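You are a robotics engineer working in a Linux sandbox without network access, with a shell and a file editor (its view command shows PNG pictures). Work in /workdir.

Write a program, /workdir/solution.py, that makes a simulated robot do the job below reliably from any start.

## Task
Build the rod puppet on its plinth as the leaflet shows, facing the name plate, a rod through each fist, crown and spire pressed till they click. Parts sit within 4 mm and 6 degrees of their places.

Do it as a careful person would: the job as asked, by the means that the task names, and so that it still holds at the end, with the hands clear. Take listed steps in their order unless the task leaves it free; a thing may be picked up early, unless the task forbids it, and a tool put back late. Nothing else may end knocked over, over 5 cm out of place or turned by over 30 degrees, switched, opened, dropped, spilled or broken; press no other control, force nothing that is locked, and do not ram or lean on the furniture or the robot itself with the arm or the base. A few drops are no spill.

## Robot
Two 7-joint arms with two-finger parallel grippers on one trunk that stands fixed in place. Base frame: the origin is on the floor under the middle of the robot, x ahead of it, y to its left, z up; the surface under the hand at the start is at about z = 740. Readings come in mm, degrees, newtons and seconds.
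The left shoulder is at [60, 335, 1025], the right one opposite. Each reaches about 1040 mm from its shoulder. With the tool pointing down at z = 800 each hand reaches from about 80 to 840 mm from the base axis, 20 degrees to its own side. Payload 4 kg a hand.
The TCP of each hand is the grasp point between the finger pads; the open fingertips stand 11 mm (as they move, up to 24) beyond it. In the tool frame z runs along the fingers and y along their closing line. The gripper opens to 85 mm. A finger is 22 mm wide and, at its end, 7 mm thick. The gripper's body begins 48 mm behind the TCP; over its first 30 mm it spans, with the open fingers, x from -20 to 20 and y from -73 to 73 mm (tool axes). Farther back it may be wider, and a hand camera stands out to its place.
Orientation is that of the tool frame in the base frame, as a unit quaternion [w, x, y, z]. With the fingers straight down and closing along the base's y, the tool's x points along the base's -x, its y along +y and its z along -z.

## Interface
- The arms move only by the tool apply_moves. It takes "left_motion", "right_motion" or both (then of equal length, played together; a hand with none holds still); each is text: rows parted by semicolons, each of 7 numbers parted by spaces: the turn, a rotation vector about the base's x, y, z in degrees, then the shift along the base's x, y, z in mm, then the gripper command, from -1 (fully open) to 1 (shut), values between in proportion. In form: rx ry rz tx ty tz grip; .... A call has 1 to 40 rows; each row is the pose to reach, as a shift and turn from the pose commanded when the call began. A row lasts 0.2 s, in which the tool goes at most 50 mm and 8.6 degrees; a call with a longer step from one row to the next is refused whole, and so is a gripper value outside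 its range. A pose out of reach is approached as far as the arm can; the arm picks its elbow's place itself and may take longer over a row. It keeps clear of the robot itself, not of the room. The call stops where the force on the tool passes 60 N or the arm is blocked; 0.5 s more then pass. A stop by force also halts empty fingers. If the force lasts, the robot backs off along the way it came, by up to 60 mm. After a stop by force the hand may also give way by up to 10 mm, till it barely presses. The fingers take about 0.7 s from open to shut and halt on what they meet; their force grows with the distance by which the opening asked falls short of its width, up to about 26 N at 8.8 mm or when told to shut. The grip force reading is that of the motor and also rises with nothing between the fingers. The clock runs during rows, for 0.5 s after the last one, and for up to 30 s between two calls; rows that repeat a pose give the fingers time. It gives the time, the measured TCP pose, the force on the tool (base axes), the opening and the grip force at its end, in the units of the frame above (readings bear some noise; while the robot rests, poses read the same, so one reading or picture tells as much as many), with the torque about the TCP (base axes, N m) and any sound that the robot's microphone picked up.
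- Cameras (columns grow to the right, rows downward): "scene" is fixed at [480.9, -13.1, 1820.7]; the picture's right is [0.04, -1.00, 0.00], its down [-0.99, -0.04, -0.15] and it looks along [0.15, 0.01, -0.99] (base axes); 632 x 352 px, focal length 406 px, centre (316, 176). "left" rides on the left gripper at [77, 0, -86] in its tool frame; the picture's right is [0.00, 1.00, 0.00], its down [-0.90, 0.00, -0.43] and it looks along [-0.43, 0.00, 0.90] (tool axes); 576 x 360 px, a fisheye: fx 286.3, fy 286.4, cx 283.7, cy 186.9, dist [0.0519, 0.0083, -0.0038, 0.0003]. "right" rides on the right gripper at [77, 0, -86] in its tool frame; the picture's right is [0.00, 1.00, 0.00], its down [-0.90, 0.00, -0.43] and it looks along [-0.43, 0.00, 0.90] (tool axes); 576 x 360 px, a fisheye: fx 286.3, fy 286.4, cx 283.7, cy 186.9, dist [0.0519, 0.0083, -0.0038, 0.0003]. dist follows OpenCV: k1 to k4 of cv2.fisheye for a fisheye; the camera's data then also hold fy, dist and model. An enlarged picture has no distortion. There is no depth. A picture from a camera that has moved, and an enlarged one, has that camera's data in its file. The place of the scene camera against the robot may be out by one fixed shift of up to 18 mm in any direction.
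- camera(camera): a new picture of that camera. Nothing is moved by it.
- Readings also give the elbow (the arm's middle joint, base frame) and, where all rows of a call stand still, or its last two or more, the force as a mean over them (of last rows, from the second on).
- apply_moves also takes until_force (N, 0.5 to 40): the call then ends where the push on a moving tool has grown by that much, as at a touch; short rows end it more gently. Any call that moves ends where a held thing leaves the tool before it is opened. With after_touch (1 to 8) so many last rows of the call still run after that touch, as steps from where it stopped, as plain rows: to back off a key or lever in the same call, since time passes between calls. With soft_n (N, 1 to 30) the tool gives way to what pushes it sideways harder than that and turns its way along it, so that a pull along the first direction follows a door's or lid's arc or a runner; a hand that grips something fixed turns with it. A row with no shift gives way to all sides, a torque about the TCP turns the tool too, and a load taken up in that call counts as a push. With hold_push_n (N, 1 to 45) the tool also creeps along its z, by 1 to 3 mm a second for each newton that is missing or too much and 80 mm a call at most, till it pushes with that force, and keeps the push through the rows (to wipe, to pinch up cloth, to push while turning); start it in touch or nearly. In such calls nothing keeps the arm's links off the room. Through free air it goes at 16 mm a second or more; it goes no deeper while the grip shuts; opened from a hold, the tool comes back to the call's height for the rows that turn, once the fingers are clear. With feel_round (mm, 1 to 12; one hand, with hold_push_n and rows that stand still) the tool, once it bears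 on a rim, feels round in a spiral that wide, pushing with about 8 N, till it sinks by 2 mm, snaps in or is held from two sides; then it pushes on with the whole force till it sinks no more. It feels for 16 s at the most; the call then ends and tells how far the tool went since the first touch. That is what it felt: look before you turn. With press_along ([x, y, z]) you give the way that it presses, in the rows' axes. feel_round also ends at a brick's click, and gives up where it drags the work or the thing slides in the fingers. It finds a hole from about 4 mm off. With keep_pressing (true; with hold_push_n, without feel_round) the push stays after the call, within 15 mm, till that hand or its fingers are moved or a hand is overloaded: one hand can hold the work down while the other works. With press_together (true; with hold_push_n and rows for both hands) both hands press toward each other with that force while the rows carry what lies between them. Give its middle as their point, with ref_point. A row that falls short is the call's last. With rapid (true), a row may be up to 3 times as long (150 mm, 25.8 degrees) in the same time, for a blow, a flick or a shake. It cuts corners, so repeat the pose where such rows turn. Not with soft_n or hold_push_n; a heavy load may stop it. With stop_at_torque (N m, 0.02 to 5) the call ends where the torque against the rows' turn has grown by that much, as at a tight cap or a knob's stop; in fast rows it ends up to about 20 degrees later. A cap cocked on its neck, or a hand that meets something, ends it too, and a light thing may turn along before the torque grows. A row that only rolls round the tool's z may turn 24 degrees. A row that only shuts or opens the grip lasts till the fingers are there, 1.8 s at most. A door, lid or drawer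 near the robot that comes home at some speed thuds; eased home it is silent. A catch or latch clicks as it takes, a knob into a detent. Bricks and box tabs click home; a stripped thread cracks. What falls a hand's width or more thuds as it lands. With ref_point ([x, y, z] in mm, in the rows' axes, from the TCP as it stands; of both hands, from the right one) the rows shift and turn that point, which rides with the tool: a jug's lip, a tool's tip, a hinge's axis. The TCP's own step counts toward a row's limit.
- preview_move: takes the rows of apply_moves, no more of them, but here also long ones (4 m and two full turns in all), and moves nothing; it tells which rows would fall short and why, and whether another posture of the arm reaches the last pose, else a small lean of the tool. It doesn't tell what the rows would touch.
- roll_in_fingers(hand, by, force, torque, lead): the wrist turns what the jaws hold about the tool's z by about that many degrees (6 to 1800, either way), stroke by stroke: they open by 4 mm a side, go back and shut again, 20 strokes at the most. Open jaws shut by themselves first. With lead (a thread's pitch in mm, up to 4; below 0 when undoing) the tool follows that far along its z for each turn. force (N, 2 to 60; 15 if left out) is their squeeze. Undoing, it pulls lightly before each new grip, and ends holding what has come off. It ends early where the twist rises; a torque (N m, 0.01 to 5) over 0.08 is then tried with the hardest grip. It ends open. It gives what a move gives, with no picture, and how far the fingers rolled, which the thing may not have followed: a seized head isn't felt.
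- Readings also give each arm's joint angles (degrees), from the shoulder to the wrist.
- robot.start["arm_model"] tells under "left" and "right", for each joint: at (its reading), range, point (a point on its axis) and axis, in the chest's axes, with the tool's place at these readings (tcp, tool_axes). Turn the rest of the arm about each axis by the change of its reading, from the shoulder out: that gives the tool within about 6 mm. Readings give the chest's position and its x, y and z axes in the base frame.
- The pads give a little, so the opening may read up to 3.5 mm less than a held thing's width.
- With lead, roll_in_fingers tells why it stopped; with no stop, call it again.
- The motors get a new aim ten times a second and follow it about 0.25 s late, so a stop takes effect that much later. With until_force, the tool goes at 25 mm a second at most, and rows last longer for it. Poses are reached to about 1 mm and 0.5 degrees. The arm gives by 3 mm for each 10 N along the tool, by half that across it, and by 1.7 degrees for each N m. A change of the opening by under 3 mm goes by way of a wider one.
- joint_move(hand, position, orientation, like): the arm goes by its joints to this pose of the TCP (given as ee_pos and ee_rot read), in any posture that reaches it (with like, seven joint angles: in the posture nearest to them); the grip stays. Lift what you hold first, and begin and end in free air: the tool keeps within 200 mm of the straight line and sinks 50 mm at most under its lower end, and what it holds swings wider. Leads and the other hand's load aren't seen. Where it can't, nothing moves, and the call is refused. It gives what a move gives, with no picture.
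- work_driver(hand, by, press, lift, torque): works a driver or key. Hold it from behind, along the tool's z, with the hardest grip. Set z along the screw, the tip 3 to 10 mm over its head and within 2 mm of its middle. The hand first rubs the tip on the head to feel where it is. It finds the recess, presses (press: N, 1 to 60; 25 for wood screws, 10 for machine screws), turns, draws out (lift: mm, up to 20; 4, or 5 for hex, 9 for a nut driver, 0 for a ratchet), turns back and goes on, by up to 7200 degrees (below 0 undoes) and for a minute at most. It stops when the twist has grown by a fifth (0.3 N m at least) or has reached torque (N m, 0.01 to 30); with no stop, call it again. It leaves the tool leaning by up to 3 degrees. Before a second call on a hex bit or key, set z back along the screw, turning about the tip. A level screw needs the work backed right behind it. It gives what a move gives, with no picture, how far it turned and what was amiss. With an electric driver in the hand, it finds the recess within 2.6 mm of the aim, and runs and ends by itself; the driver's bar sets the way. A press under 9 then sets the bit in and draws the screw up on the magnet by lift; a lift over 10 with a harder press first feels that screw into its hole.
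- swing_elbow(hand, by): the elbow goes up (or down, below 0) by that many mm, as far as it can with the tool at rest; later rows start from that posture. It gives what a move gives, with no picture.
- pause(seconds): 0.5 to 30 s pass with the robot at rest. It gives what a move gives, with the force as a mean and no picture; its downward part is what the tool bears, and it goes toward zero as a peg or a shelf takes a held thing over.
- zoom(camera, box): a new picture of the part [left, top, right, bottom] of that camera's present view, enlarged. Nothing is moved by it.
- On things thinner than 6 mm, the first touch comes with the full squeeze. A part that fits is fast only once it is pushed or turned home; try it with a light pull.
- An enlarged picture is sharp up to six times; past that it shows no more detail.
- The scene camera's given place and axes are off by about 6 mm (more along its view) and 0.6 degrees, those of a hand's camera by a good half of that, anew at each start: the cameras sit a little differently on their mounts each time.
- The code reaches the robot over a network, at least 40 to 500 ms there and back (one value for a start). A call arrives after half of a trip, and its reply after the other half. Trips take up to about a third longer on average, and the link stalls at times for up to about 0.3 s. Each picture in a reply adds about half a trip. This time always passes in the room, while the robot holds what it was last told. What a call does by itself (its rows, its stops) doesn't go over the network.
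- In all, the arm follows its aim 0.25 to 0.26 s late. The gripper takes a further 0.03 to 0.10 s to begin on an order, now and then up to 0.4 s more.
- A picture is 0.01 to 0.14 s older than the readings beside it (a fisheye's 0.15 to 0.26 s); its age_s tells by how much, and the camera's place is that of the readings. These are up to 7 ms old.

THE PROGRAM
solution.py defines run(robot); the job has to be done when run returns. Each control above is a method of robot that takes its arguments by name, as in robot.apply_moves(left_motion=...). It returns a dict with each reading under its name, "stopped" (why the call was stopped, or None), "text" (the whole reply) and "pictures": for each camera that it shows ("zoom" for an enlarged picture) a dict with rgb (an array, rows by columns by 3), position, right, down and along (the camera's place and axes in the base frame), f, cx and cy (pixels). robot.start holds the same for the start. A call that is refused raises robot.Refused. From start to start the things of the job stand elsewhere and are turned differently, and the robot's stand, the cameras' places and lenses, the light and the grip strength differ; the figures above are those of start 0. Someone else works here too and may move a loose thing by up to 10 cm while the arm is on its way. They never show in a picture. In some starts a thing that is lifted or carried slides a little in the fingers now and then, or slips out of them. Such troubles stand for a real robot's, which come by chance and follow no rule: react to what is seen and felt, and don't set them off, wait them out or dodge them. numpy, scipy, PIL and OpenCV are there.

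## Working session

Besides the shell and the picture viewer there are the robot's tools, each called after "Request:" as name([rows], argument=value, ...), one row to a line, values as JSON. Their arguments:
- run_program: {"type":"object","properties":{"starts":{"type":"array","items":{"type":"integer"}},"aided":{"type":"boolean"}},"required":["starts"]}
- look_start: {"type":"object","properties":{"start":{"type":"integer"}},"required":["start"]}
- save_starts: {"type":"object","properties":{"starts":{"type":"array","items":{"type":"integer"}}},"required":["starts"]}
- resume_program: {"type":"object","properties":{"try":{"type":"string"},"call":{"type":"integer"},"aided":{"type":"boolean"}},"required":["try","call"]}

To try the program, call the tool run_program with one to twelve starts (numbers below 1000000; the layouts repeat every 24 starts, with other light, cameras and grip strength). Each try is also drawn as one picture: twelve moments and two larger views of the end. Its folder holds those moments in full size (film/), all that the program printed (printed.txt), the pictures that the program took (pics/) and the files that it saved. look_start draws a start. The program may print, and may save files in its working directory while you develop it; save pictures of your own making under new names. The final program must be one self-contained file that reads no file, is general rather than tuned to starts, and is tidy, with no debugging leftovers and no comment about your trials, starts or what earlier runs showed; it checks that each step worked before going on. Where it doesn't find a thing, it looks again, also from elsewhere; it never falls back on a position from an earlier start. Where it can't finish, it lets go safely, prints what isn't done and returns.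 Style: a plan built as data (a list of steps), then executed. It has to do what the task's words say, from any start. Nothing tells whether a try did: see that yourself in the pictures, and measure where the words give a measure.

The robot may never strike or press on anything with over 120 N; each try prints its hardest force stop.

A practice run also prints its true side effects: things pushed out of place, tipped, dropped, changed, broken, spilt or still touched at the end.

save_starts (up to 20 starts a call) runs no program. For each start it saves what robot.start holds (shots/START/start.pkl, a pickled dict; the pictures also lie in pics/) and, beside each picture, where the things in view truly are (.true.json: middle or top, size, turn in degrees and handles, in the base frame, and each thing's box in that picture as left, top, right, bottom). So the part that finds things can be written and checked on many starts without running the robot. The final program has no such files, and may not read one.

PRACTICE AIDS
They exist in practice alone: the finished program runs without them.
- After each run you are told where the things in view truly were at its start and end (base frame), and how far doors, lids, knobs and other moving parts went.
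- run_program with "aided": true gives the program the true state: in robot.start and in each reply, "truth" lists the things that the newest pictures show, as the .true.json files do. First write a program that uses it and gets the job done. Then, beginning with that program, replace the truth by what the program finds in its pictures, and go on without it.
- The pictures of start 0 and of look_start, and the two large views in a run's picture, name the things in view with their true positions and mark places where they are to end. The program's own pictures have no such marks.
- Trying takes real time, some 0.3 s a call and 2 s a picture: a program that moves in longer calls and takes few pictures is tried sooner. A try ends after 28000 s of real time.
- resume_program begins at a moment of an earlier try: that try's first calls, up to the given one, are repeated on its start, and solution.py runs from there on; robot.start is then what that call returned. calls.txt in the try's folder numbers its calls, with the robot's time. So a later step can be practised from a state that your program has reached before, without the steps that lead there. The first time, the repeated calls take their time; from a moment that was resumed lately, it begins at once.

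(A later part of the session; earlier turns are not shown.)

```bash
cd /workdir; sed -n 272,290p src/60_scene.py; sed -n 1,45p src/55_hand.py; cat src/65_grasps.py; cat src/00_head.py
```

```text
        for doubt in doubts:
            sightings = []
            for view in showing(views, self.plinth):
                alone = Body("plinth", PLINTH, self.plinth.pose)
                found = fit({alone: spread([doubt] * 3, [doubt / 4] * 3)}, [view], others)[alone]
                sightings.append((view, alone.pose, found))
            calibrate(self.plinth, sightings)
            for view in views:
                view.pose = view.given @ view.camera.correction

# ------------------------------------------------------------------------------------------- hands

WIDE_BERTH, NARROW_BERTH = (28.0, 0.2), (14.0, 0.05)
RETREATS = ((120, 0), (120, 120), (0, 120), (220, 0), (50, 50), (220, 120))
SWEEPS = np.array([1, 1, 0.7, 0.8, 0.5, 0.5, 0.35])
LINKS, LINK_RADIUS = 12, 55.0
MARGIN, EMPTY = 3.0, 2.5


class Hand:
    """One arm with its gripper and camera."""

    def __init__(self, robot, side, things):
        self.robot, self.side, self.things = robot, side, things
        self.chain = Chain(robot.start["arm_model"][side], np.array(robot.start["chest position"]))
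        self.other = self.load = self.hold = None
        self.clicked, self.rng = False, np.random.default_rng(0)
        self.read(robot.start)
        self.aim, self.lag, self.opening = self.tool, np.zeros(3), 85.0
        self.camera = Camera(self)

    def read(self, reply):
        w, x, y, z = reply[f"{self.side}_ee_rot"]
        self.tool = pose(reply[f"{self.side}_ee_pos"], Rotation.from_quat([x, y, z, w]).as_matrix())
        self.q = np.array(reply[f"{self.side}_joint angles"], float)
        self.force = np.array(reply[f"{self.side}_force"], float)
        self.width = reply[f"{self.side}_width"]
        if self.load:
            self.load.pose = self.tool @ self.hold

    def call(self, control, **arguments):
        reply = control(**arguments)
        self.other.read(reply)
        self.read(reply)
        self.clicked |= any(sound in str(reply.get("heard")) for sound in ("snap", "click"))
        for hand in (self, self.other):
            if hand.load and hand.width < EMPTY:
                lost, hand.load, hand.aim = hand.load, None, hand.tool
                lost.pose = None
                raise Lost(f"the {lost.name} slipped out of the fingers")
        return reply

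    def rest(self, seconds=0.5):
        return self.call(self.robot.pause, seconds=seconds)

# ------------------------------------------------------------------------------------------ grasps

FINGER_PLAY, BACK_OFF, LIFT = 10.0, 65.0, 65.0
HANDOVER_COST = 6.0


def across(point, direction, cost=0.0):
    """A place to pinch a part along one direction."""
    return np.array(point, float), [direction], cost


def around(point, axis, cost=0.0, ways=6):
    """A place to pinch a part along so many directions square to an axis."""
    axis = unit(axis)
    return np.array(point, float), rot(np.outer(np.arange(ways) * 180 / ways, axis)) @ (Z if axis[1] else Y), cost


def squarely(point, axis, cost=0.0):
    """A place where a limb twists in the fingers unless they meet its flat sides."""
    return around(point, axis, cost, 2)


PINCHES = {
    CENTRE_ROD: [across((0, 0, z), Y, cost) for z, cost in ((200, 0), (160, 0), (112, 0), (70, 1))],
    HAND_ROD: [across((0, 0, z), Y, cost) for z, cost in ((189, 0), (150, 1), (110, 1))],
    SKIRT: [across((0, 0, z), Y) for z in (80, 55)],
    BELT: [across((0, 0, 7), Y), across((0, 0, 9.5), Y), across((14, 0, 7), Z, 1)],
    COLLAR: [*(across((0, 0, z), Y) for z in (5, 7, 9.3)), across((9, 0, 5), Z, 2)],
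    TORSO: [across((0, 0, 47), X, 0.5), around((0, 0, 6), Z, 0.5), across((0, 0, 45), Y), across((0, 29, 33), X, 1),
            across((22, 0, 44), Y, 1.5), across((-22, 0, 44), Y, 1.5)],
    WING: [across((0, 0, -8), X, 4), *(across((x, 0, z), Y) for x, z in ((0, 72), (27, 48), (-27, 48), (0, 45)))],
    HEAD: [around((0, 0, 44), Z), around((0, 0, 6), Z, 1), around((0, 0, 62), Z, 2)],
    UPPER_ARM: [squarely((2, 0, 4.4), X), squarely((13, 0, 3.4), X), squarely((22.2, 0, -14), Z, 0.5),
                squarely((25.5, 0, -28), (-5.5, 0, 21), 0.5), squarely((44, 0, -38), Z, 0.5),
                across((44, 0, -38), Z, 1), across((0, 0, -9), Y, 2)],
    FOREARM: [squarely((0, -20, 6.5), Y), squarely((0, 0, 6.5), Z), squarely((0, -50, 6.5), Z, 0.5),
              across((0, -50, 6.5), Z, 1)],
    CROWN: [across((0, 0, 4), Y), across((0, 0, 15), Y, 0.5), across((0, 0, 34), Y, 3)],
    SPIRE: [across((0, 0, 5), Y), across((0, 0, 7), Y), across((0, 0, 9.3), Y), across((0, 0, 17), Y, 3)],
    BODY_TRAY: [around((85, 42, 48), Z)],
    LIMB_TRAY: [around((x, 62, 45), Z) for x in (-85, -20)] + [around((38, y, 58), Z) for y in (45, -35)],
}
LIMBS = (UPPER_ARM, FOREARM)


def backed(tools, distances):
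    """For each tool pose, the poses so far back along the fingers."""
    return tools[..., None, :, :] @ pose(np.outer(distances, -Z))


def raised(tools, heights):
    return pose(np.outer(heights, Z)) @ tools[..., None, :, :]


def finger_room(ways, openings, bodies, bounded=True):
    """The least clearance of the gripper along each way, a row of tool poses."""
    openings, free = np.broadcast_to(np.rint(np.minimum(openings, 85)), len(ways)), np.full(len(ways), 10.0)
    for k in range(ways.shape[1]):
        for opening in np.unique(openings[free > 0]):
            rows = np.flatnonzero((openings == opening) & (free > 0))
            free[rows] = np.minimum(free[rows], clearance(moved(ways[rows, k], gripper(opening)), bodies, 10.0, bounded))
    return free


def pinches(shape, site, frames, pads, cost):
    """The grasps of a shape round a site, with the tool turned in these ways and its fingertips so far
    beyond and beside the site, at which the pads meet it face to face.  The cost is one for all, or one
    for each way."""
    skin = np.vstack([shape.surface[0][:3000], shape.edges[0]]) - site
    x, y, z = np.moveaxis((skin[norm(skin, axis=1) < 50] @ frames).astype(np.float32), -1, 0)
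    weight = (shape.surface[0].mean(0) - site) @ frames
    for depth, side in pads:
        under = np.array([(abs(x - side) < 11 + k) & (abs(z - depth + 18.5) < 18.5 + k) for k in (-3.5, 0, 2)])
        reach = np.array([np.where(under, way, -99).max(-1) for way in (y, -y)])
        high, low, slope = reach[0, 1], -reach[1, 1], (np.diff(reach, axis=1) / [[3.5], [2]]).max((0, 1))
        contacts = under[1] & np.array([y > high[:, None] - 0.4, y < low[:, None] + 0.4])
        spots = np.array([np.sum(contacts * v, -1) / (contacts.sum(-1) + 1e-9) for v in (x, z)])
        off, (aside, ahead), width = norm(spots[:, 0] - spots[:, 1], axis=0), spots.mean(1), high - low
        costs = (cost + off / 3 + 3 * slope + abs(aside - side) / 8 + np.clip(9 - depth + ahead, 0, None) / 4
                 + np.hypot(weight[:, 0] - aside, weight[:, 2] - ahead) / 60)
        for k in np.flatnonzero((off < np.clip(width / 6, 3, 6)) & (slope < 0.45) & (width > 4) & (width < 78)):
            tcp = site + frames[k] @ [side, (high[k] + low[k]) / 2, depth - finger_end(width[k])]
            yield pose(tcp, frames[k]), width[k], costs[k]


def usable(shape, found):
    """The tool poses, openings and costs of the grasps that leave the fingers room, each either way round."""
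    tools, widths, costs = map(np.array, zip(*found))
    alone, spheres = [Body("", shape, np.eye(4))], gripper(85)
    palm = spheres[(spheres[:, 2] < -55) & (abs(spheres[:, 1]) < 30)]
    clear = finger_room(backed(tools, [0, 10, 25]), widths + FINGER_PLAY, alone, False) > 1.5
    clear[clear] = clearance(moved(tools[clear], palm), alone, 10.0, False) > 6
    return np.vstack([tools[clear], tools[clear] * [-1, -1, 1, 1]]), np.tile(widths[clear], 2), np.tile(costs[clear], 2)


@lru_cache(maxsize=None)
def grasps(shape):
    """Tool poses in a part's frame at which it can be held well, their openings and costs."""
    found, pads = [], ((3, 0), (5, 0), (11, 0), (19, 0), (6, 6), (6, -6))
    for site, closings, cost in PINCHES[shape]:
        for closing in closings:
            frames = rot(np.outer(np.arange(0, 360, 15), closing)) @ axes_from(closing, X if closing[2] > 0.9 else Z)
            found += pinches(shape, site, frames[..., [1, 2, 0]], pads, cost)
    return usable(shape, found)


@lru_cache(maxsize=8)
def level_grasps(shape, up):
    """The grasps of a shape, and more that come from above with level fingertips when it lies this way up."""
    up = unit(up)
    exact = [np.cross(np.cross(ways[0], ways[-1]), up) if len(ways) > 1 else ways[0] for _, ways, _ in PINCHES[shape]]
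    closings = unit([*heading(np.arange(0, 180, 10)) @ axes_from(up, [0.6, 0.48, 0.64]).T,
                     *(way for way in exact if norm(way) > 0.1 and abs(unit(way) @ up) < 0.2)])
    frames = axes_from(np.cross(closings, np.cross(closings, up)), closings)
    frames = (frames[:, None] @ rot(np.outer([0, 12, -12, 27, -27], Y))).reshape(-1, 3, 3)
    pads = list(itertools.product((3.5, 5.5, 11), (0, 4, -4, 8, -8)))
    found = []
    for site, ways, _ in PINCHES[shape]:
        skew = np.degrees(np.arccos(np.clip(abs(frames[:, :, 1] @ np.transpose(ways)).max(1), 0, 1))) * (shape in LIMBS)
        found += pinches(shape, site, frames, pads, 1.0 + np.clip(skew - 8, 0, None) / 6)
    return tuple(map(np.concatenate, zip(grasps(shape), usable(shape, found)))) if found else grasps(shape)


def grasps_for(part):
    up = part.pose[2, :3]
    return grasps(part.shape) if part.shape.round or up[2] > 0.98 else level_grasps(part.shape, tuple(up.round(2)))


def spins(shape):
    """The turns that leave a shape as it is."""
    return pose(rotation=rot(np.outer(np.arange(0, 360, 15 if shape.round else 360), Z)))


def way_costs(hand, ways, carrying, backing, widths, bodies):
    """What it costs a hand to follow each way.  The fingers are shut on the part while it makes the
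    moves 'carrying' from the way's middle pose, and a little open while it makes those in 'backing'."""
    rows = np.flatnonzero(hand.reaches(ways))
    free = finger_room(raised(ways[rows, 1], carrying), widths[rows], bodies)
    rows, free = rows[free > 1], free[free > 1]
    free = np.minimum(free, finger_room(backed(ways[rows, 1], backing), widths[rows] + FINGER_PLAY, bodies))
    rows, free = rows[free > 1], free[free > 1]
    costs = np.full(len(ways), np.inf)
    for some in np.array_split(np.arange(len(rows)), len(rows) // 500 + 1):
        if len(some):
            costs[rows[some]] = hand.efforts(ways[rows[some]])[0].min(1) + 4 * np.clip(1 - free[some] / 6, 0, 1) ** 2
    return costs


def pick_ways(hand, part, lift, tools, widths, bodies):
    """For each grasp and each of the part's spins: the way to pick the part up, and its cost."""
    level = pose(rotation=rot(Z * math.degrees(math.atan2(part.pose[2, 1], part.pose[2, 0])) * part.shape.round))
    at = (part.pose @ level @ spins(part.shape) @ tools[:, None]).reshape(-1, 4, 4)
    ways = np.stack([backed(at, [BACK_OFF])[:, 0], at, shifted(at, lift * Z)], 1)
    costs = way_costs(hand, ways, [0, 8, 20, 40] if lift else [-2], [0, 8, 20, 40, BACK_OFF],
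                      np.repeat(widths, len(at) // len(tools)), [b for b in bodies if b is not part])
    return ways.reshape(len(tools), -1, 3, 4, 4), costs.reshape(len(tools), -1)


def place_ways(hand, shape, seat, rise, tools, widths, bodies):
    """For each grasp and each of the part's spins: the way to lower it onto its seat, and its cost."""
    at = (seat @ spins(shape) @ tools[:, None]).reshape(-1, 4, 4)
    ways = np.stack([shifted(at, rise * Z), at, backed(at, [BACK_OFF])[:, 0]], 1)
    costs = way_costs(hand, ways, np.linspace(-1, rise, int(rise / 15) + 2), [0, 8, 20, 40, BACK_OFF],
                      np.repeat(widths, len(at) // len(tools)), bodies)
    return ways.reshape(len(tools), -1, 3, 4, 4), costs.reshape(len(tools), -1)


def shortlist(tools, costs, most, spacing=1.0):
    """The cheapest grasps that differ clearly from each other."""
    order, best = np.argsort(costs)[:np.isfinite(costs).sum()], []
    while len(order) and len(best) < most:
        best.append(order[0])
        order = order[norm((tools[order] - tools[order[0]])[:, :3] / [0.45, 0.45, 0.45, 7], axis=(1, 2)) > spacing]
    return np.array(best, int)


def sharing_costs(tool, width, tools, widths, least=5):
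    """What it costs to take a part by each of these grasps while another hand holds it."""
    giver = np.vstack([moved(tool, gripper(round(width))),
                       moved(backed(tool, [0, 15]), gripper(round(min(85, width + FINGER_PLAY)))).reshape(-1, 4)])
    free = np.array([apart(moved(backed(T, [0, 15, 40]), gripper(round(min(85, w + FINGER_PLAY)))), giver).min()
                     if np.dot(T[:3, 2], tool[:3, 2]) < 0.35 else 0 for T, w in zip(tools, widths)])
    return np.where(free > least, 3 * np.clip(1 - free / 20, 0, 1) ** 2 + tools[:, :3, 2] @ tool[:3, 2] + 1, np.inf)


def passing_costs(tools, widths, *takings):
    """What it costs to go on from each of these grasps by one of the other hand's takings."""
    return HANDOVER_COST + np.array([np.min(sharing_costs(tool, width, *takings[:2]) + takings[2], initial=np.inf)
                                     for tool, width in zip(tools, widths)])
"""Builds the rod puppet on its plinth, in the order of the leaflet.

The job is the list PLAN at the end of this file.  Every step finds its part by fitting a model of
it to pictures of the hand cameras, plans a grasp that is clear and in reach at both ends, lines the
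part up under the eyes of both hands, feels it home and checks in new pictures that it sits.

Lengths are in mm, angles in degrees, forces in N.  A pose is a 4 x 4 matrix.
"""
import contextlib
import itertools
import math
from collections import Counter
from dataclasses import dataclass, field
from functools import cached_property, lru_cache

import cv2
import numpy as np
from scipy import ndimage
from scipy.spatial import ConvexHull
from scipy.spatial.transform import Rotation
```

```bash
cd /workdir; cat src/25_models.py; cat src/50_room.py; cat src/45_search.py | sed -n 1,200p
```

```text
# The puppet's frame has its origin on the plinth at the centre hole and its back towards +y.  A part's
# origin is where it rests on the part below: the foot of its bore or the root of its tenon.

SHOULDER, ELBOW, FIST = np.array([28, 0, 53.2]), np.array([44, 0, -30.0]), np.array([0, -50, 0.0])
WING_SLOT = np.array([0, 30, 39.8])
TRAY_HEIGHT = 20.0

PLINTH = Shape([block(0, -14, 98, 66, -30, 0, BROWN), block(0, -80, 28, 0.4, -23.5, -6.5, GOLD | CANE | BLACK)],
               [hole(CIRCLE, 0, 0, 0, 5.4), hole(CIRCLE, 72, -50, 0, 3.5), hole(CIRCLE, -72, -50, 0, 3.5)], cell=2)

CENTRE_ROD = Shape([lathe([(0, 3.4), (3, 4.9), (221, 4.9), (224, 3.4)], CANE)])

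HAND_ROD = Shape([lathe([(0, 1.5), (3, 3), (179, 3)], CANE),
                  lathe([(177.3, 4.2), (179.2, 6.5), (196.7, 6.5), (201, 3)], RED)])

SKIRT = Shape([lathe([(0, 33), (2, 34), (30, 29.5), (93, 20.1), (95, 19.3)], WHITE | WOOD | CANE | BROWN)],
              [hole(CIRCLE, 0, 0, 95, 5.6), hole(CIRCLE, 0, 0, 0, 5.6, facing=-1)])

BELT = Shape([lathe([(0, 19.1), (2, 21.1), (12, 21.1), (14, 19.1)], RED)],
             [hole(CIRCLE, 0, 0, 14, 5.4), hole(CIRCLE, 0, 0, 0, 5.4, facing=-1)])

COLLAR = Shape([lathe([(0, 16.2), (0.7, 16.8), (8, 16.8), (11, 13)], GOLD)],
               [hole(CIRCLE, 0, 0, 11, 5.4), hole(CIRCLE, 0, 0, 0, 5.4, facing=-1)])

TORSO = Shape([stack(np.sign(CIRCLE) * abs(CIRCLE) ** 0.82,
                     [(0, 17, 13), (8, 16.7, 12.7), (16, 17.8, 12.8), (23, 22.1, 13.7), (29, 27.4, 14.5), (35, 33.9, 15.1),
                      (42, 37.6, 15.3), (48, 37.8, 14.4), (52.5, 37.1, 13.2), (SHOULDER[2], 36.5, 12.6)],
                     lambda x, y, z: np.where((y < 0) & (z - 2 * abs(x) > 22), GREEN | WHITE | GOLD, GREEN)),
               lathe([(52, 13), (59.3, 13), (60, 12.5)], GREEN | WHITE),
               block(0, 23.5, 10, 13.5, 22, WING_SLOT[2], GREEN)],
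              [hole(CIRCLE, 0, 0, 60, 5.4), hole(CIRCLE, 0, 0, 0, 5.4, facing=-1), hole(SQUARE, *WING_SLOT, 6.5, 3.2),
               hole(SQUARE, *SHOULDER, 3.4), hole(SQUARE, *SHOULDER * [-1, 1, 1], 3.4)])

_wing_half = np.array([(13.4, 0), (20.6, 4), (29.3, 11), (35.2, 19), (40.7, 29), (44.3, 39), (45.1, 49), (43.5, 52.3),
                       (41.3, 53.3), (36, 54), (33.4, 58.4), (32.7, 63), (31, 68), (29, 68.9), (24, 68), (16.5, 73),
                       (13.3, 78), (6.7, 86)])
WING = Shape([stack(np.vstack([_wing_half, [0, 92.3], _wing_half[::-1] * [-1, 1]]) - [0, 40],
                    [(-4, 0.975), (-3.7, 0.993), (-2.9, 1), (2.9, 1), (3.7, 0.993), (4, 0.975)],
                    [GOLD | RED | GREEN] + [GOLD] * 3 + [GOLD | RED | GREEN], pose([0, 0, 40], rot(X * 90))),
              tenon(6, 2.5, 14)])


def _hair(x, y, z):
    beyond = np.degrees(np.arctan2(abs(x), -y)) - np.interp(z, [14, 16, 20, 30, 42, 48, 52], [220, 132, 107, 85, 68, 47, -40])
    return np.where(beyond > -8, BLACK, 0) | np.where((beyond < 8) | (z > 56.5), WHITE, 0)


_skull = stack(CIRCLE, [(0, 9.7), (0.5, 10), (11, 10), (14, 10.2, 12.2, -1.8), (17, 11.1, 14.4, -3), (21, 13.2, 18.4, -1.5),
                        (27, 16, 20.3, 0.8), (34, 17.8, 20.2, 2), (41, 18.2, 19.9, 1), (48, 17.8, 18.9, 0.5),
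                        (53, 16.3, 17.5, 0.3), (56, 14.8, 16, 0.1)], _hair)
_features = [[(0, 50.2), (25, 48.5), (47, 48), (60, 45.5), (68, 41), (72, 33), (76, 30)],
             [(102, 27), (107, 20), (132, 16), (180, 15)],
             [(11, 36), (21, 38.3), (32, 39.4), (57, 39.6), (42, 36.3), (27, 35.2), (11, 36)],
             [(0, 22.8), (15, 23), (36, 22.4), (28, 20), (15, 18.6), (0, 18.4)]]
HEAD = Shape([_skull,
              limb([0, -17.8, 37], [0, -24.9, 27.2], 2, 2.4, WHITE),
              *(limb([x, 3.3, 33], [x, 3.3, 26.8], 3, 3, BLACK | GOLD) for x in (-16.6, 16.6)),
              lathe([(55, 4.5), (64, 4.5), (66, 3.2)], WOOD)],
             [hole(CIRCLE, 0, 0, 0, 5.3, facing=-1),
              *(paint(_skull, np.multiply(line, [side, 1])) for side in (-1, 1) for line in _features)])

CROWN = Shape([lathe([(0, 18.5), (1.5, 21), (7, 21), (9.2, 19), (16, 19.4), (22, 18), (27, 13.5), (30, 8.5)],
                     [GOLD] + [GOLD | RED] * 5 + [GOLD]),
               lathe([(29, 3.5), (37, 3.5), (39, 2.3)], WOOD)],
              [hole(CIRCLE, 0, 0, 0, 4.8, facing=-1)])

SPIRE = Shape([lathe([(0, 9), (10, 9), (12.5, 6.4), (17, 7.4), (24, 4.3), (32, 1.1)], RED)])

UPPER_ARM = Shape([flat_below(limb([0, 0, 4.8], [17.2, 0, 4.4], 7.8, 7, GREEN)),
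                   limb([17.2, 0, 4.4], [21.7, 0, -11], 7, 6.2, GREEN),
                   lathe(drum(-17, -11, 7.7, 1), GOLD, x=22.3),
                   limb([23.2, 0, -17], [28.1, 0, -37.7], 6, 6.1, WHITE),
                   limb([28.1, 0, -37.7], [38, 0, -37.7], 6.1, 5.4, WHITE),
                   lathe(drum(ELBOW[2] - 15, ELBOW[2], 8.5, 1.3), WHITE, x=ELBOW[0]),
                   tenon(3, 3, 14)],
                  [hole(SQUARE, *ELBOW, 3.4), hole(SQUARE, *ELBOW - 15 * Z, 3.4, facing=-1)])

FOREARM = Shape([lathe(drum(0, 13, 8, 2), WHITE),
                 limb([0, -2, 6.5], [0, -40, 6.5], 6.3, 4.7, WHITE),
                 stack(CIRCLE, drum(33, 38.7, 6.2, 1), GOLD, pose([0, 0, 6.5], rot(X * 90))),
                 lathe(drum(1.5, 11.5, 9, 2.3), WHITE, y=FIST[1]),
                 *(limb([3.9 * k, -58, 7.2], [4.4 * k, 3.7 * abs(k) - 66.5, 9], 2, 1.5, WHITE) for k in (-1.2, -0.4, 0.4, 1.2)),
                 tenon(3, 3, 14)],
                [hole(CIRCLE, *FIST + 11.5 * Z, 5.2), hole(CIRCLE, *FIST + 1.5 * Z, 5.2, facing=-1)])

BODY_TRAY = Shape([block(0, 0, 115, 70, 0, TRAY_HEIGHT, WOOD),
                   lathe([(19, 13), (62, 13), (62, 5.6), (TRAY_HEIGHT, 5.6)], WOOD, 85, 42)], cell=2)

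LIMB_TRAY = Shape([block(0, 0, 115, 85, 0, TRAY_HEIGHT, WOOD),
                   *(lathe([(19, 10), (59, 10), (59, 3.6), (TRAY_HEIGHT, 3.6)], WOOD, x, 62) for x in (-85, -20)),
                   *(stack(SQUARE, [(19, 7), (top, 7), (top, 3.5), (top - 15, 3.5)], WOOD, pose([x, y, 0]))
                     for x, y, top in ((-85, 0, 37.5), (-25, 0, 37.5), (38, 45, 72), (38, -35, 72)))], cell=1.5)

LEAFLET = Shape([stack(np.array([(0, 0), (210, 0), (150, 263), (0, 6.0)]), [(-210, 1), (210, 1)], WHITE,
                       pose(rotation=np.stack([Y, Z, X], 1)))], cell=5)

# The places for the parts on their trays.
HOMES = {CENTRE_ROD: (BODY_TRAY, [(85, 42, 20)]), TORSO: (BODY_TRAY, [(-61, -37, 20)]),
         WING: (BODY_TRAY, [(-65, 42, 20)]), HEAD: (BODY_TRAY, [(44, -38, 20)]),
         HAND_ROD: (LIMB_TRAY, [(-85, 62, 20), (-20, 62, 20)]),
         FOREARM: (LIMB_TRAY, [(-85, 0, 37.5), (-25, 0, 37.5)]),
         UPPER_ARM: (LIMB_TRAY, [(38, 45, 72), (38, -35, 72)])}

# ------------------------------------------------------------------------------- room and clearance

WALL_POINT, WALL_NORMAL = np.array([400, -600, 0.0]), heading(81)
TRUNK = np.array([(0, 0, z, 150) for z in (750, 870, 990)] + [(-60, 0, z, 110) for z in (1110, 1230, 1350)]
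                 + [(60, y, z, 60) for y in (-335, 335) for z in (780, 860, 940)], float)


class Trouble(Exception):
    """Something didn't go as planned."""


class NoWay(Trouble):
    """A hand can't get to where it should."""


class Lost(Trouble):
    """A thing isn't where it was thought to be."""


class Stuck(Trouble):
    """A part is held in a way that is of no use."""


def finger_end(opening):
    """How far the fingertips stand beyond the TCP."""
    return min(24, math.sqrt(57.15 ** 2 - (opening / 2 - 5) ** 2) - 32)


@lru_cache(maxsize=None)
def gripper(opening):
    """Spheres (x, y, z, radius) that fill a hand in its tool frame."""
    w, e = opening / 2, finger_end(opening)
    knuckle = np.array([55 + opening / 12, -64 - opening / 3.7])
    finger = [(x, w + 3.2, e - z, 3.2) for x in (-8, -2.7, 2.7, 8) for z in (3.2, 9, 15, 21, 27, 34)]
    finger += [(x, w + y, e - 1, 1) for x in (-10, 10) for y in (1, 6)]
    finger += [(x, w + 8, e - z, 4.8) for x in (-3, 3) for z in (9, 16, 23, 30, 36)]
    finger += [(x, w + 16, e - 44, 8) for x in (-6, 6)]
    for t in (0, 0.3, 0.6):
        finger += [(x, w + 6 + t * (6.7 - w), e - 43 - t * (33 + e), 6.5) for x in (-13, 0, 13)]
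    for t in (0, 0.33, 0.66, 1):
        finger += [(x, *(1 - t) * np.array([w + 26, e - 48]) + t * knuckle, 9) for x in (-7, 7)]
    finger += [(x, 11, -60, 11) for x in (-6, 6)] + [(0, 22, -82, 20), (0, 42, -82, 14), (58, 27, -151, 25)]
    body = [(0, 0, -115, 41), (0, 0, -145, 44), (0, 0, -180, 47), (0, 0, -220, 47), (0, 0, -260, 48), (0, 0, -305, 56),
            (-40, 0, -92, 18), (-40, 0, -113, 18), (82, 0, -100, 20), (62, 0, -113, 13), (44, 0, -122, 13),
            (58, 0, -151, 25)]
    return np.vstack([finger, np.array(finger) * [1, -1, 1, 1], body])


def moved(T, spheres):
    centres = place(T, spheres[:, :3])
    return np.concatenate([centres, np.broadcast_to(spheres[:, 3:], centres.shape[:-1] + (1,))], -1)


def swept(spheres, margin):
    """The spheres all along a way through some sets of them, grown by a margin."""
    legs = [np.linspace(a, b, math.ceil(abs(b - a).max() / 45) + 1)[1:] for a, b in zip(spheres, spheres[1:])]
    return np.vstack([spheres[:1], *legs]).reshape(-1, 4) + [0, 0, 0, margin]


def apart(spheres, others):
    """The least distance between each set of spheres and one other set."""
    sets = spheres.reshape(-1, *spheres.shape[-2:])
    least = np.empty(len(sets))
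    for i, own in enumerate(sets):
        squares = np.sum(own[:, :3] ** 2, 1)[:, None] + np.sum(others[:, :3] ** 2, 1) - 2 * own[:, :3] @ others[:, :3].T
        least[i] = (np.sqrt(np.maximum(squares, 0)) - own[:, 3:] - others[:, 3]).min()
    return least.reshape(spheres.shape[:-2])


def bounds_clearance(points):
    return np.minimum(points[..., 2] - TABLE_Z, (points - WALL_POINT) @ WALL_NORMAL)


def clearance(spheres, bodies, enough=40.0, bounded=True):
    """The least distance of each set of spheres or points from the bodies, the table and the wall."""
    points, radii = spheres[..., :3].reshape(-1, 3), spheres[..., 3:].sum(-1).ravel()
    free = np.minimum(bounds_clearance(points) - radii, enough) if bounded else np.full(len(points), enough)
    squares = np.sum(points ** 2, 1)
    for body in bodies:
        centre = body.centre
        near = squares - 2 * points @ centre + centre @ centre < (body.shape.radius + radii + enough) ** 2
        if near.any():
            free[near] = np.minimum(free[near], body.distance(points[near]) - radii[near])
    return free.reshape(spheres.shape[:-1]).min(-1)

# ------------------------------------------------------------------------------------ finding things

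UPRIGHT, ANY_WAY = np.array([1, 1, 0.05, 0.02, 0.02, 1]), np.ones(6)
DIRECTIONS = heading(137.508 * np.arange(80), np.degrees(np.arcsin(np.linspace(-0.99, 0.99, 80))))
SPOTS = np.stack(np.meshgrid(np.arange(300, 1100, 6.0), np.arange(-800, 700, 6.0), 0), -1)[:, :, 0]
SHOULDERS, REACH = np.array([60, 335, 1025.0]), 1010.0


@lru_cache(maxsize=None)
def aspects(shape):
    """Points on a shape and, in turns, points just off it; their colours; and how much each counts from
    each direction: the former where they show, the latter where they lie beside the outline."""
    points, normals, colours = (v[:300] for v in shape.surface)
    body, far = Body("", shape, np.eye(4)), 20 * shape.radius
    halo = points + unit(normals + unit(points - shape.centre)) * (4 + 0.05 * shape.radius)
    weight = np.mean(colours[:, None] == colours, 1) ** -0.4 * np.where(colours == WOOD, 0.3, 1)
    weights = np.zeros((len(points), 2, len(DIRECTIONS)), np.float32)
    for k, direction in enumerate(DIRECTIONS):
        lifted = points + 1.5 * shape.cell * normals
        shows = (normals @ direction > 0.25) & ~hidden(lifted, far * direction, [body], ())
        beside = ~hidden(halo - 2 * shape.radius * direction, far * direction, [body], (), 2.5)
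        weights[:, :, k] = np.c_[shows, beside] * weight[:, None] / weight.mean()
    return np.stack([points, halo], 1).reshape(-1, 3), np.repeat(colours, 2), weights.reshape(-1, len(DIRECTIONS))


@lru_cache(maxsize=None)
def rests(shape):
    """Rotations in which a shape may come to lie on a table, the likely ones more often."""
    hull, weight = ConvexHull(shape.cloud), shape.surface[0].mean(0)
    downs = Rotation.random(300, np.random.default_rng(0)).apply(Z)
    for _ in range(40):
        downs = downs[:, None] + 0.06 * np.vstack([np.zeros(3), DIRECTIONS[::6]])
        heights = (unit(downs) @ (hull.points[hull.vertices] - weight).T).max(-1)
        downs = unit(downs[np.arange(len(downs)), heights.argmin(1)])
    return rot([swing(down, -Z) for down in downs])


def showing(views, body, most=None):
    """The views that show a body, the sharpest first."""
    def sharpness(view):
        pixels = view.project(place(body.pose, body.shape.surface[0][:40]))
        seen = np.mean(sample(view.colours, pixels) > 0)
        return seen * (seen > 0.3) * view.lens["f"] / norm(body.centre - view.eye)

    return [view for view in sorted(views, key=sharpness, reverse=True)[:most] if sharpness(view) > 0]


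@dataclass(order=True)
class Find:
    """A pose for a body, with how well its edges and its colours match the pictures there."""
    quality: float = 0.0
    match: float = 0.0
    colour: float = -0.3
    pose: np.ndarray = field(default=None, compare=False)

    @property
    def sure(self):
        return self.match > 0.72 and self.quality > 0.53


class Evidence:
    """The colours in some views, less those that the known bodies account for."""

    def __init__(self, views, known, table=None):
        self.views, self.known, self.table = views, known, table
        self.maps = [view.colours_without(known) for view in views]

    def _shown(self, points):
        """For each view: the sets of points that lie near its frame, and the colours there."""
        for view, image in zip(self.views, self.maps):
            rows = np.flatnonzero(view.holds(view.project(points[:, 0]), -view.size[0] / 4))
            if len(rows):
                yield view, rows, sample(image, view.project(points[rows]))

    def votes(self, points, colour):
        """From -1 to 1, how far the views agree that the points have this colour and not the table's."""
        total, count = np.zeros((2, len(points)))
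        for _, rows, shown in self._shown(points[:, None]):
            own, plain = shown[:, 0] & colour > 0, shown[:, 0] & (BLUE & ~colour) > 0
            total[rows] += own * (2.0 - plain) - (shown[:, 0] > 0)
            count[rows] += shown[:, 0] > 0
        return total / (count + 0.7)

    def agreement(self, shape, poses, count=120):
        """From -1 to 1, how far the views show the shape's colours at these poses, and not round them."""
        points, colours, weights = (v[:2 * count] for v in aspects(shape))
        sums = np.zeros((4, len(poses)))
        for view, rows, shown in self._shown(place(poses, points).astype(np.float32)):
            sight = place(inv(poses[rows]), view.eye) - shape.centre
            counted = weights.T[(sight @ DIRECTIONS.T).argmax(1)] * (shown > 0)
            own = counted * (shown & colours > 0)
            sums[:, rows] += [own[:, ::2].sum(1), counted[:, ::2].sum(1), own[:, 1::2].sum(1), counted[:, 1::2].sum(1)]
        return (2 * sums[0] - sums[1]) / (sums[1] + 0.15 * count) - 0.8 * (sums[2] + 0.5) / (sums[3] + 2)

    def table_sides(self):
        """The lines that bound the table top, as outward normals and offsets."""
        blue = self.votes(SPOTS.reshape(-1, 3) + Z * TABLE_Z, BLUE).reshape(SPOTS.shape[:2]) > 0.5
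        patches = ndimage.label(ndimage.binary_opening(blue, np.ones((4, 4))))[0]
        sizes = np.bincount(patches.ravel(), blue.ravel() & (patches.ravel() > 0))
        return ConvexHull(SPOTS[sizes[patches] > 0.15 * sizes.max(), :2]).equations

    def overhang(self, points):
        return np.max(points[..., :2] @ self.table[:, :2].T + self.table[:, 2], -1)

    def misfit(self, shape, poses):
        """A measure of how far the poses lie off the table, or within it or a known body."""
        points = place(poses, shape.surface[0][:30])
        depth = np.maximum(TABLE_Z - points[..., 2], -clearance(points[..., None, :], self.known, 0.0, False))
        return np.clip(depth / 3 - 1, 0, 2).mean(1) + np.clip(self.overhang(points.mean(1)) / 50, 0, None)

    def clues(self, shape, upright):
        """For the two most telling colours of a shape: points just under its skin that bear the colour,
        places over the table where it may be, and the votes of the views for it there."""
        points, normals, colours = shape.surface
        main = sorted((int(c) for c in np.unique(colours) if np.mean(colours == c) > 0.06),
                      key=lambda c: [bool(c & common) for common in (WOOD, WHITE, CANE, BROWN, BLACK, GOLD, RED)])
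        is_part = shape.cell == 1
        for colour in main[:2]:
            marks = (points - 2 * normals)[colours == colour][:500]
            rises = np.percentile(marks[:, 2] - shape.low[2], [30, 85]) if upright else [6, 15, 30]
            places = np.vstack([SPOTS[self.overhang(SPOTS) < (-10 - min(floor + rise, 50) if is_part else 10)]
                                + Z * (TABLE_Z + floor + rise) for floor in (0, TRAY_HEIGHT)[:1 + is_part] for rise in rises])
            places = places[clearance(places[:, None], self.known, 0.0, False) > -2]
            places = places[norm(abs(places) - SHOULDERS, axis=1) < (REACH if is_part else np.inf)]
            yield marks, places, self.votes(places, colour)

    def guesses(self, shape, upright, marks, places, votes):
        """Poses that put one of the marks at one of the places with the most votes."""
        rng = np.random.default_rng(0)
        if upright:
            turns = rot(Z * rng.uniform(0, 360, (1500, 1)))
        else:
            turns = np.concatenate([rot(Z * rng.uniform(0, 360, (3000, 1))) @ np.tile(rests(shape), (10, 1, 1)),
                                    Rotation.random(3000, rng).as_matrix()])
        places, votes = places[votes >= 0.6 * votes.max()], votes[votes >= 0.6 * votes.max()]
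        cell, crowd = np.unique(places[:, :2] // 40, axis=0, return_inverse=True, return_counts=True)[1:]
        chance = votes ** 2 / np.sqrt(crowd[cell.ravel()])
        places = places[rng.choice(len(places), len(turns), p=chance / chance.sum())]
        poses = pose(places - np.einsum("nij,nj->ni", turns, marks[rng.integers(len(marks), size=len(turns))]), turns)
        if upright:
            below = poses[:, None, :3, 3] * [1, 1, 0] + Z * (TABLE_Z + TRAY_HEIGHT / 2)
            on_tray = (clearance(below, self.known, 0.0, False) < 0) & (shape.cell == 1)
            poses[:, 2, 3] = TABLE_Z + TRAY_HEIGHT * on_tray - shape.low[2]
        return poses

    def climb(self, shape, poses, freedom, reach=1.0):
        """The few distinct poses, bred from these, that agree best with the colours."""
        if not len(poses):
            return poses
        rng = np.random.default_rng(0)
        scale = reach * freedom * np.repeat([3 + 0.1 * shape.radius, 14], 3)
        for count, keep, jitter in ((25, 50, 1), (45, 30, 0.7), (70, 16, 0.45), (100, 8, 0.25), (160, 3, 0)):
            order = np.argsort(self.misfit(shape, poses) - self.agreement(shape, poses, count))[:600]
            marks, best = place(poses[order], shape.landmarks), []
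            while len(order) and len(best) < keep:
                best.append(order[0])
                far = norm(marks - marks[0], axis=-1).mean(1) > 2 + 0.15 * shape.radius
                order, marks = order[far], marks[far]
            poses = parents = poses[best]
            if jitter:
                poses = np.repeat(parents, 400 // keep, 0)
                change = rng.normal(size=(len(poses), 6)) * scale * jitter * rng.uniform(0.3, 1, (len(poses), 1))
                centres, turn = place(poses, shape.centre), rot(change[:, 3:])
                moves = pose(centres + change[:, :3] - np.einsum("nij,nj->ni", turn, centres), turn)
                poses = np.concatenate([parents, moves @ poses])
        return poses

    def leads(self, shape, upright):
        """Sets of likely poses for a shape: by its colours in turn, each time from other places than before."""
        clues = list(self.clues(shape, upright))
        while clues:
            marks, places, votes = clues.pop(0)
            if votes.max(initial=0) > 0.05:
                poses = self.climb(shape, self.guesses(shape, upright, marks, places, votes), UPRIGHT if upright else ANY_WAY)
                yield poses
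                rest = norm(places[:, None] - place(poses, shape.centre), axis=-1).min(1) > 30 + shape.radius
                clues.append((marks, places[rest], votes[rest]))

    def weigh(self, body, poses, root, play=0.5):
        """Fits a copy of the body from each of the poses, and gives the best outcome."""
        trial, finds = Body(body.name, body.shape), [Find()]
        for trial.pose in poses:
            views = showing(self.views, trial, 5)
            if views and self.agreement(body.shape, trial.pose[None])[0] > max(f.colour for f in finds) - 0.15:
                match = fit({trial: root}, views, self.known, play)[trial].match
                colour = self.agreement(body.shape, trial.pose[None], 300)[0]
                finds.append(Find((match + colour / 2) / 1.5, match, colour, trial.pose))
        return max(finds)

    def polish(self, body, find, root, play=0.5):
        """Fits again, widely and then narrowly, for as long as that helps."""
        while find.quality and not find.sure:
            wide = self.weigh(body, [find.pose], 3 * root, play)
            again = max(wide, self.weigh(body, [wide.pose if wide.quality else find.pose], root, play))
            if again.quality < find.quality + 0.02:
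                return max(find, again)
            find = again
        return find
```

```bash
cd /workdir; head -20 dev/lib.py; cat dev/t38.py; cat dev/tail.py; cat dev/ed.py; ls /tmp/bench/st1; cat /tmp/bench_st1.out
```

```text
import os;os.environ["OMP_NUM_THREADS"]=os.environ["OPENBLAS_NUM_THREADS"]="1"
import glob,pickle,time,sys,json
sys.path.insert(0,'/workdir/dev')
from tile import tile
exec(compile(''.join(open(f).read() for f in sorted(glob.glob('/workdir/src/*.py'))),'/workdir/dev/all.py','exec'))
open('/workdir/dev/all.py','w').write(''.join(open(f).read() for f in sorted(glob.glob('/workdir/src/*.py'))))
def load(f): return pickle.load(open(sorted(glob.glob(f))[-1],'rb'))
def overlay(view,bodies,others=(),s=1,rot180=False,crop=None):
    im=cv2.resize(view.rgb,None,fx=s,fy=s,interpolation=cv2.INTER_CUBIC)
    for b in bodies:
        P=outline(b,view,[*bodies,*others],count=300)[0]
        if not len(P): continue
        for u,v in (view.project(P)+.5)*s-.5:
            if 0<=u<im.shape[1] and 0<=v<im.shape[0]: cv2.circle(im,(int(u*16),int(v*16)),14,(0,255,255),-1,cv2.LINE_AA,4)
    return np.ascontiguousarray(im[::-1,::-1]) if rot180 else im
class Cam0:
    def __init__(s,name,c=np.eye(4)): s.name=name;s.correction=c;s.hand=name!='scene'
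def unpack(d,cams=None):
    p=dict(d['picture']);p['rgb']=cv2.imdecode(p['rgb'],1)
    c=cams[d['camera']] if cams else Cam0(d['camera'],d['correction'])
from fake import *
import re
def look_scene(run,n,cache={}):
    run='runs/'+run
    if run not in cache:
        robot=Fake(int(run.split('start')[1])%24);b=Builder(robot);st=load(f'{run}/state_01.pkl');b.scene.table=st['table'];b.scene.unseen.pose=None
        for h,d in zip(b.hands,st['hands']): h.camera.colour_table=d['colour_table']
        cache[run]=b
    b=cache[run];sc=b.scene;cams={h.side:h.camera for h in sc.hands}
    V,B,d=get_look(run,n,cams)
    for x in sc.things: x.pose=d['before'].get(x.name);x.riders=()
    sc.built=[x for x in sc.parts if x.pose is not None and offset(x.shape,x.pose,b.seat(STEPS[x.name]))[0]<8 and x.name not in d['loads'].values()]
    L=open(f'{run}/log.txt').read();L=L[:L.index(f'look {n}:')]
    for h in sc.hands:
        h.tool=d['tools'][h.side];h.load=d['loads'][h.side] and b.bodies[d['loads'][h.side]]
        if h.load: h.hold=inv(h.tool)@h.load.pose;h.width=float(re.findall(rf'apply_moves {h.side[0].upper()} .*?\] \[.*?\] (\S+)',L)[-1])
    return b,V,d
def truth(d,x):
    near=[t for t in d['truth'] if globals().get(NAMES.get(t['name'],'')) is x.shape];t=min(near,key=lambda t:norm(x.centre-t['centre']))
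    return f"E={np.round(x.centre-t['centre'],1)} tilt {angle(x.pose[:3,2],Z):.0f}/{t['tilt']} yaw {wrap(np.degrees(np.arctan2(x.pose[1,0],x.pose[0,0]))-t['yaw']):.0f}"
if __name__=='__main__':
  for run,n in [('025_start89',n) for n in (52,54,55,57)]+[('025_start89',int(sys.argv[1]))]:
    b,V,d=look_scene(run,n);h=next(h for h in b.hands if h.load);t=time.time();print(n,truth(d,h.load),end=' -> ')
    b.scene.seek_load(h,V);f=b.scene.locate({h.load:in_hand(h)},V)[h.load];print(f'{f.match:.2f}',truth(d,h.load),f'{time.time()-t:.0f}s')

# ---------------------------------------------------------------- development tail (not in the final program)
import pickle, time, os, json, resource, traceback
np.set_printoptions(suppress=True, linewidth=200, precision=2)
TRUE_NAMES = {'puppet plinth': PLINTH, 'centre rod': CENTRE_ROD, 'carved skirt': SKIRT, 'carved belt': BELT, 'painted torso': TORSO, 'gilt back wing': WING, 'gilt collar': COLLAR, 'white-faced head': HEAD, 'upper arm': UPPER_ARM, 'forearm': FOREARM, 'hand rod': HAND_ROD, 'gilt crown': CROWN, 'crown spire': SPIRE}
class Spy:
    def __init__(s, robot):
        s._r = robot; s.start = robot.start; s.Refused = robot.Refused; s.log = open('log.txt', 'w'); s.n = 0; s.t = 0; s.last_truth = None; s.t0 = time.time()
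    def note(s, *a):
        print('   #', *a, file=s.log, flush=True)
    def __getattr__(s, name):
        f = getattr(s._r, name)
        def g(**k):
            d = {a: (v if not a.endswith('motion') else f"{v.count(';')+1}r " + ' '.join(f'{float(x):.1f}' for x in v.split(';')[-1].split())) if a not in ('position', 'like', 'orientation') else np.round(v, 0 if a != 'orientation' else 2).tolist() for a, v in k.items()}
            try: r = f(**k)
            except s.Refused as e:
                s.n += 1
                print('REFUSED', name, *d.values(), e, file=s.log, flush=True); raise
            s.n += 1; s.t = r.get('time_s', s.t)
            side = k.get('hand') or next((a[:-7] for a in k if a.endswith('motion')), None)
            out = {a[len(side) + 1:]: r[a] for a in r if side and a in (side + '_ee_pos', side + '_force', side + '_width')}
            if name == 'pause': out = {a: r[a] for a in ('left_force', 'right_force')}
            if name == 'joint_move': out['dq'] = round(abs(np.array(r[side + '_joint angles']) - k['like']).max())
            extra = {a: r[a] for a in r if not a.startswith(('left_', 'right_', 'chest')) and 'joints allow' not in a and a not in ('text', 'pictures', 'time_s', 'truth') and r[a]}
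            print(s.n, f'{s.t:.0f}s', name, (side or '')[:1].upper() if name == 'apply_moves' else '', *d.values(), '->', *out.values(), extra or '', file=s.log, flush=True)
            if any(w in r['text'] for w in ('click', 'thud', 'crack')) and not extra: s.note('TEXT', r['text'][-300:])
            if r.get('truth'):
                t = r['truth']; s.last_truth = t['things'] if isinstance(t, dict) else t
            return r
        return g
def pack(v, **extra):
    p = dict(v.lens); p['rgb'] = cv2.imencode('.png', v.rgb)[1]
    return dict(picture=p, camera=v.camera.hand.side, screens=v.screens.astype('f4'), correction=v.camera.correction, **extra)
def against_truth(robot, b):
    near = [x for x in robot.last_truth or [] if TRUE_NAMES.get(x['name']) is b.shape]
    if not near or b.pose is None: return ''
    x = min(near, key=lambda x: norm(b.centre - x['centre']))
    yaw = '' if b.shape.round else f" yaw{wrap(np.degrees(np.arctan2(b.pose[1, 0], b.pose[0, 0])) - x['yaw']):+.0f}"
    return f"E={np.round(b.centre - x['centre'], 1)}{yaw} tilt {angle(b.pose[:3, 2], Z):.0f}/{x['tilt']}"
def instrument(robot):
    os.makedirs('looks', exist_ok=True); count = [0]
    locate = Scene.locate
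    def spy_locate(scene, spreads, views):
        before = {b.name: b.pose for b in scene.known}
        out = locate(scene, spreads, views); count[0] += 1
        pickle.dump(dict(views=[pack(v) for v in views], before=before, spreads={b.name: r for b, r in spreads.items()}, tools={h.side: h.tool for h in scene.hands}, loads={h.side: h.load and h.load.name for h in scene.hands}, after={b.name: b.pose for b in spreads}, truth=robot.last_truth), open(f'looks/{count[0]:03}.pkl', 'wb'))
        for b, f in out.items():
            if b.name != 'plinth' or f.match < .7 or norm(b.centre - place(before[b.name], b.shape.centre)) > 1:
                robot.note(f"look {count[0]}: {b.name} m={f.match:.2f} L={f.length:.0f} d={np.round(b.centre - place(before[b.name], b.shape.centre), 1)} r={np.round(rotvec(b.pose[:3, :3] @ before[b.name][:3, :3].T), 1)}", against_truth(robot, b))
        return out
    Scene.locate = spy_locate
    missed = Scene.missed
    def spy_missed(scene, views, bodies):
        out = missed(scene, views, bodies)
        if out:
            count[0] += 1
            pickle.dump(dict(views=[pack(v) for v in views], before={b.name: b.pose for b in scene.known}, truth=robot.last_truth), open(f'looks/{count[0]:03}.pkl', 'wb'))
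            robot.note(f'look {count[0]}: MISSED', [(b.name, against_truth(robot, b)) for b in out])
        return out
    Scene.missed = spy_missed
    pictures = Scene._pictures; visits = []
    def visit(*a):
        V = pictures(*a); visits.append([pack(v) for v in V]); return V
    Scene._pictures = staticmethod(visit)
    survey = Scene.survey
    def spy_survey(scene, *a, **k):
        visits.clear()
        try: return survey(scene, *a, **k)
        finally:
            pickle.dump(dict(visits=visits, truth=robot.last_truth, after={b.name: b.pose for b in scene.things}), open(f'visits{scene.surveys if scene.surveys > 1 else ""}.pkl', 'wb')); visits.clear()
            robot.note('surveyed; missing:', [b.name for b in scene.things if b.pose is None])
            pickle.dump(dict(poses={b.name: b.pose for b in scene.things}, table=scene.table), open(f'scene{scene.surveys}.pkl', 'wb'))
    Scene.survey = spy_survey
    seek = Scene.seek_load
    def spy_seek(scene, hand, views):
        T = hand.load.pose; seek(scene, hand, views)
        if hand.load.pose is not T: robot.note('SLID', np.round(hand.load.centre - place(T, hand.load.shape.centre), 1), round(gap(T, hand.load.pose)[1]), 'deg')
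    Scene.seek_load = spy_seek
    def traced(cls, name):
        plain = getattr(cls, name)
        def g(self, *a, **k):
            c = time.process_time(); robot.note('>', name, *[getattr(x, 'side', None) or x.name for x in a if hasattr(x, 'side') or hasattr(x, 'name')])
            try: out = plain(self, *a, **k)
            except Exception as e:
                if not getattr(e, 'noted', 0): robot.note('!!', name, type(e).__name__, e); e.noted = 1
                raise
            finally:
                if time.process_time() - c > 4: robot.note('<', name, f'cpu {time.process_time() - c:.0f}')
            if name == 'sight': robot.note(f'doubt {out[1]:.2f}')
            return out
        setattr(cls, name, g)
    for name in ('pickings', 'watch', 'grip', 'hand_over', 'set_down', 'sight', 'enter', 'press', 'fit_part', 'check', 'inspect', 'adjust', 'settle', 'make_room', 'slide_tray', 'recover'):
        if hasattr(Builder, name): traced(Builder, name)
    grip = Builder.grip
    def spy_grip(self, hand, part, grasp, width, *a, **k):
        robot.note(f'grasp at {grasp[:3, 3].round(0)} z={grasp[:3, 2]} y={grasp[:3, 1]} w={width:.1f}; world z={(part.pose @ grasp)[:3, 2]}')
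        return grip(self, hand, part, grasp, width, *a, **k)
    Builder.grip = spy_grip
    carry_out = Builder.carry_out
    def spy_carry_out(self, step):
        sc = self.scene
        state = dict(n=robot.n, start={k: robot.start[k] for k in robot.start if k != 'truth'}, poses={b.name: b.pose for b in sc.things + [sc.unseen]}, built=[b.name for b in sc.built], table=sc.table, surveys=sc.surveys, tray_homes={t.name: T for t, T in self.tray_homes.items()}, clicked=set(self.clicked),
                     hands=[dict(aim=h.aim, opening=h.opening, correction=h.camera.correction, colour_table=h.camera.colour_table, extra=getattr(h, 'dev_state', None)) for h in sc.hands])
        pickle.dump(state, open(f'state_{PLAN.index(step):02}.pkl', 'wb'))
        robot.note(f'===== {PLAN.index(step)} {step.name}  call {robot.n} sim {robot.t:.0f} real {time.time() - robot.t0:.0f} cpu {time.process_time():.0f} mem {resource.getrusage(0).ru_maxrss // 1024}')
        if PLAN.index(step) >= DEV.get('stop', 99): raise Trouble('dev stop')
        if DEV.get('survey_only'):
            sc.survey([(step.shape, step.seat)]); raise SystemError('surveyed')
        return carry_out(self, step)
    Builder.carry_out = spy_carry_out
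DEV = json.load(open('/workdir/dev/dev.json')) if os.path.exists('/workdir/dev/dev.json') else {}
ATTEMPTS = DEV.get('attempts', ATTEMPTS)
_plain_run = run
def run(robot):
    resumed = robot.start.get('time_s', 0) > 0
    robot = Spy(robot); instrument(robot)
    try:
        if resumed:
            state = pickle.load(open(DEV['state'], 'rb')); now = robot.start; robot.start = state['start']; robot.n = state['n']
            init = Builder.__init__
            def restored(self, r):
                init(self, r); sc = self.scene; self.troubles = set()
                for b in sc.things + [sc.unseen]: b.pose = state['poses'][b.name]
                sc.built = [self.bodies[n] for n in state['built']]; sc.table = state['table']; sc.surveys = state['surveys']; self.clicked = state.get('clicked', set()); self.tray_homes = {self.bodies[n]: T for n, T in state.get('tray_homes', {}).items()}
                for h, d in zip(sc.hands, state['hands']):
                    h.aim, h.opening, h.camera.correction, h.camera.colour_table = d['aim'], d['opening'], d['correction'], d['colour_table']
                sc.hands[0].rest()
            Builder.__init__ = restored
            inner = Builder.carry_out
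            Builder.carry_out = lambda self, step: None if step.name in state['built'] and self.bodies[step.name] in self.scene.built else inner(self, step)
        _plain_run(robot)
    except Exception:
        robot.note(traceback.format_exc()); print(traceback.format_exc()[-600:] if 'surveyed' not in traceback.format_exc() else 'surveyed')
    robot.note(f'===== end call {robot.n} sim {robot.t:.0f} real {time.time() - robot.t0:.0f} cpu {time.process_time():.0f} mem {resource.getrusage(0).ru_maxrss // 1024}')
def sub(p, *pairs):
    s=open(p).read()
    for a,b in zip(pairs[::2],pairs[1::2]):
        assert s.count(a)==1,(p,a,s.count(a))
        s=s.replace(a,b)
    open(p,'w').write(s)
def block(p,start,end,new):
    s=open(p).read();a=s.index(start);b=s.index(end,a) if end else len(s);open(p,'w').write(s[:a]+new+s[b:])
H,SC,G,PL,W,V,SE,M,R=['/workdir/src/'+n+'.py' for n in '55_hand 60_scene 65_grasps 90_plan 95_work 40_vision 45_search 25_models 50_room'.split()]
```

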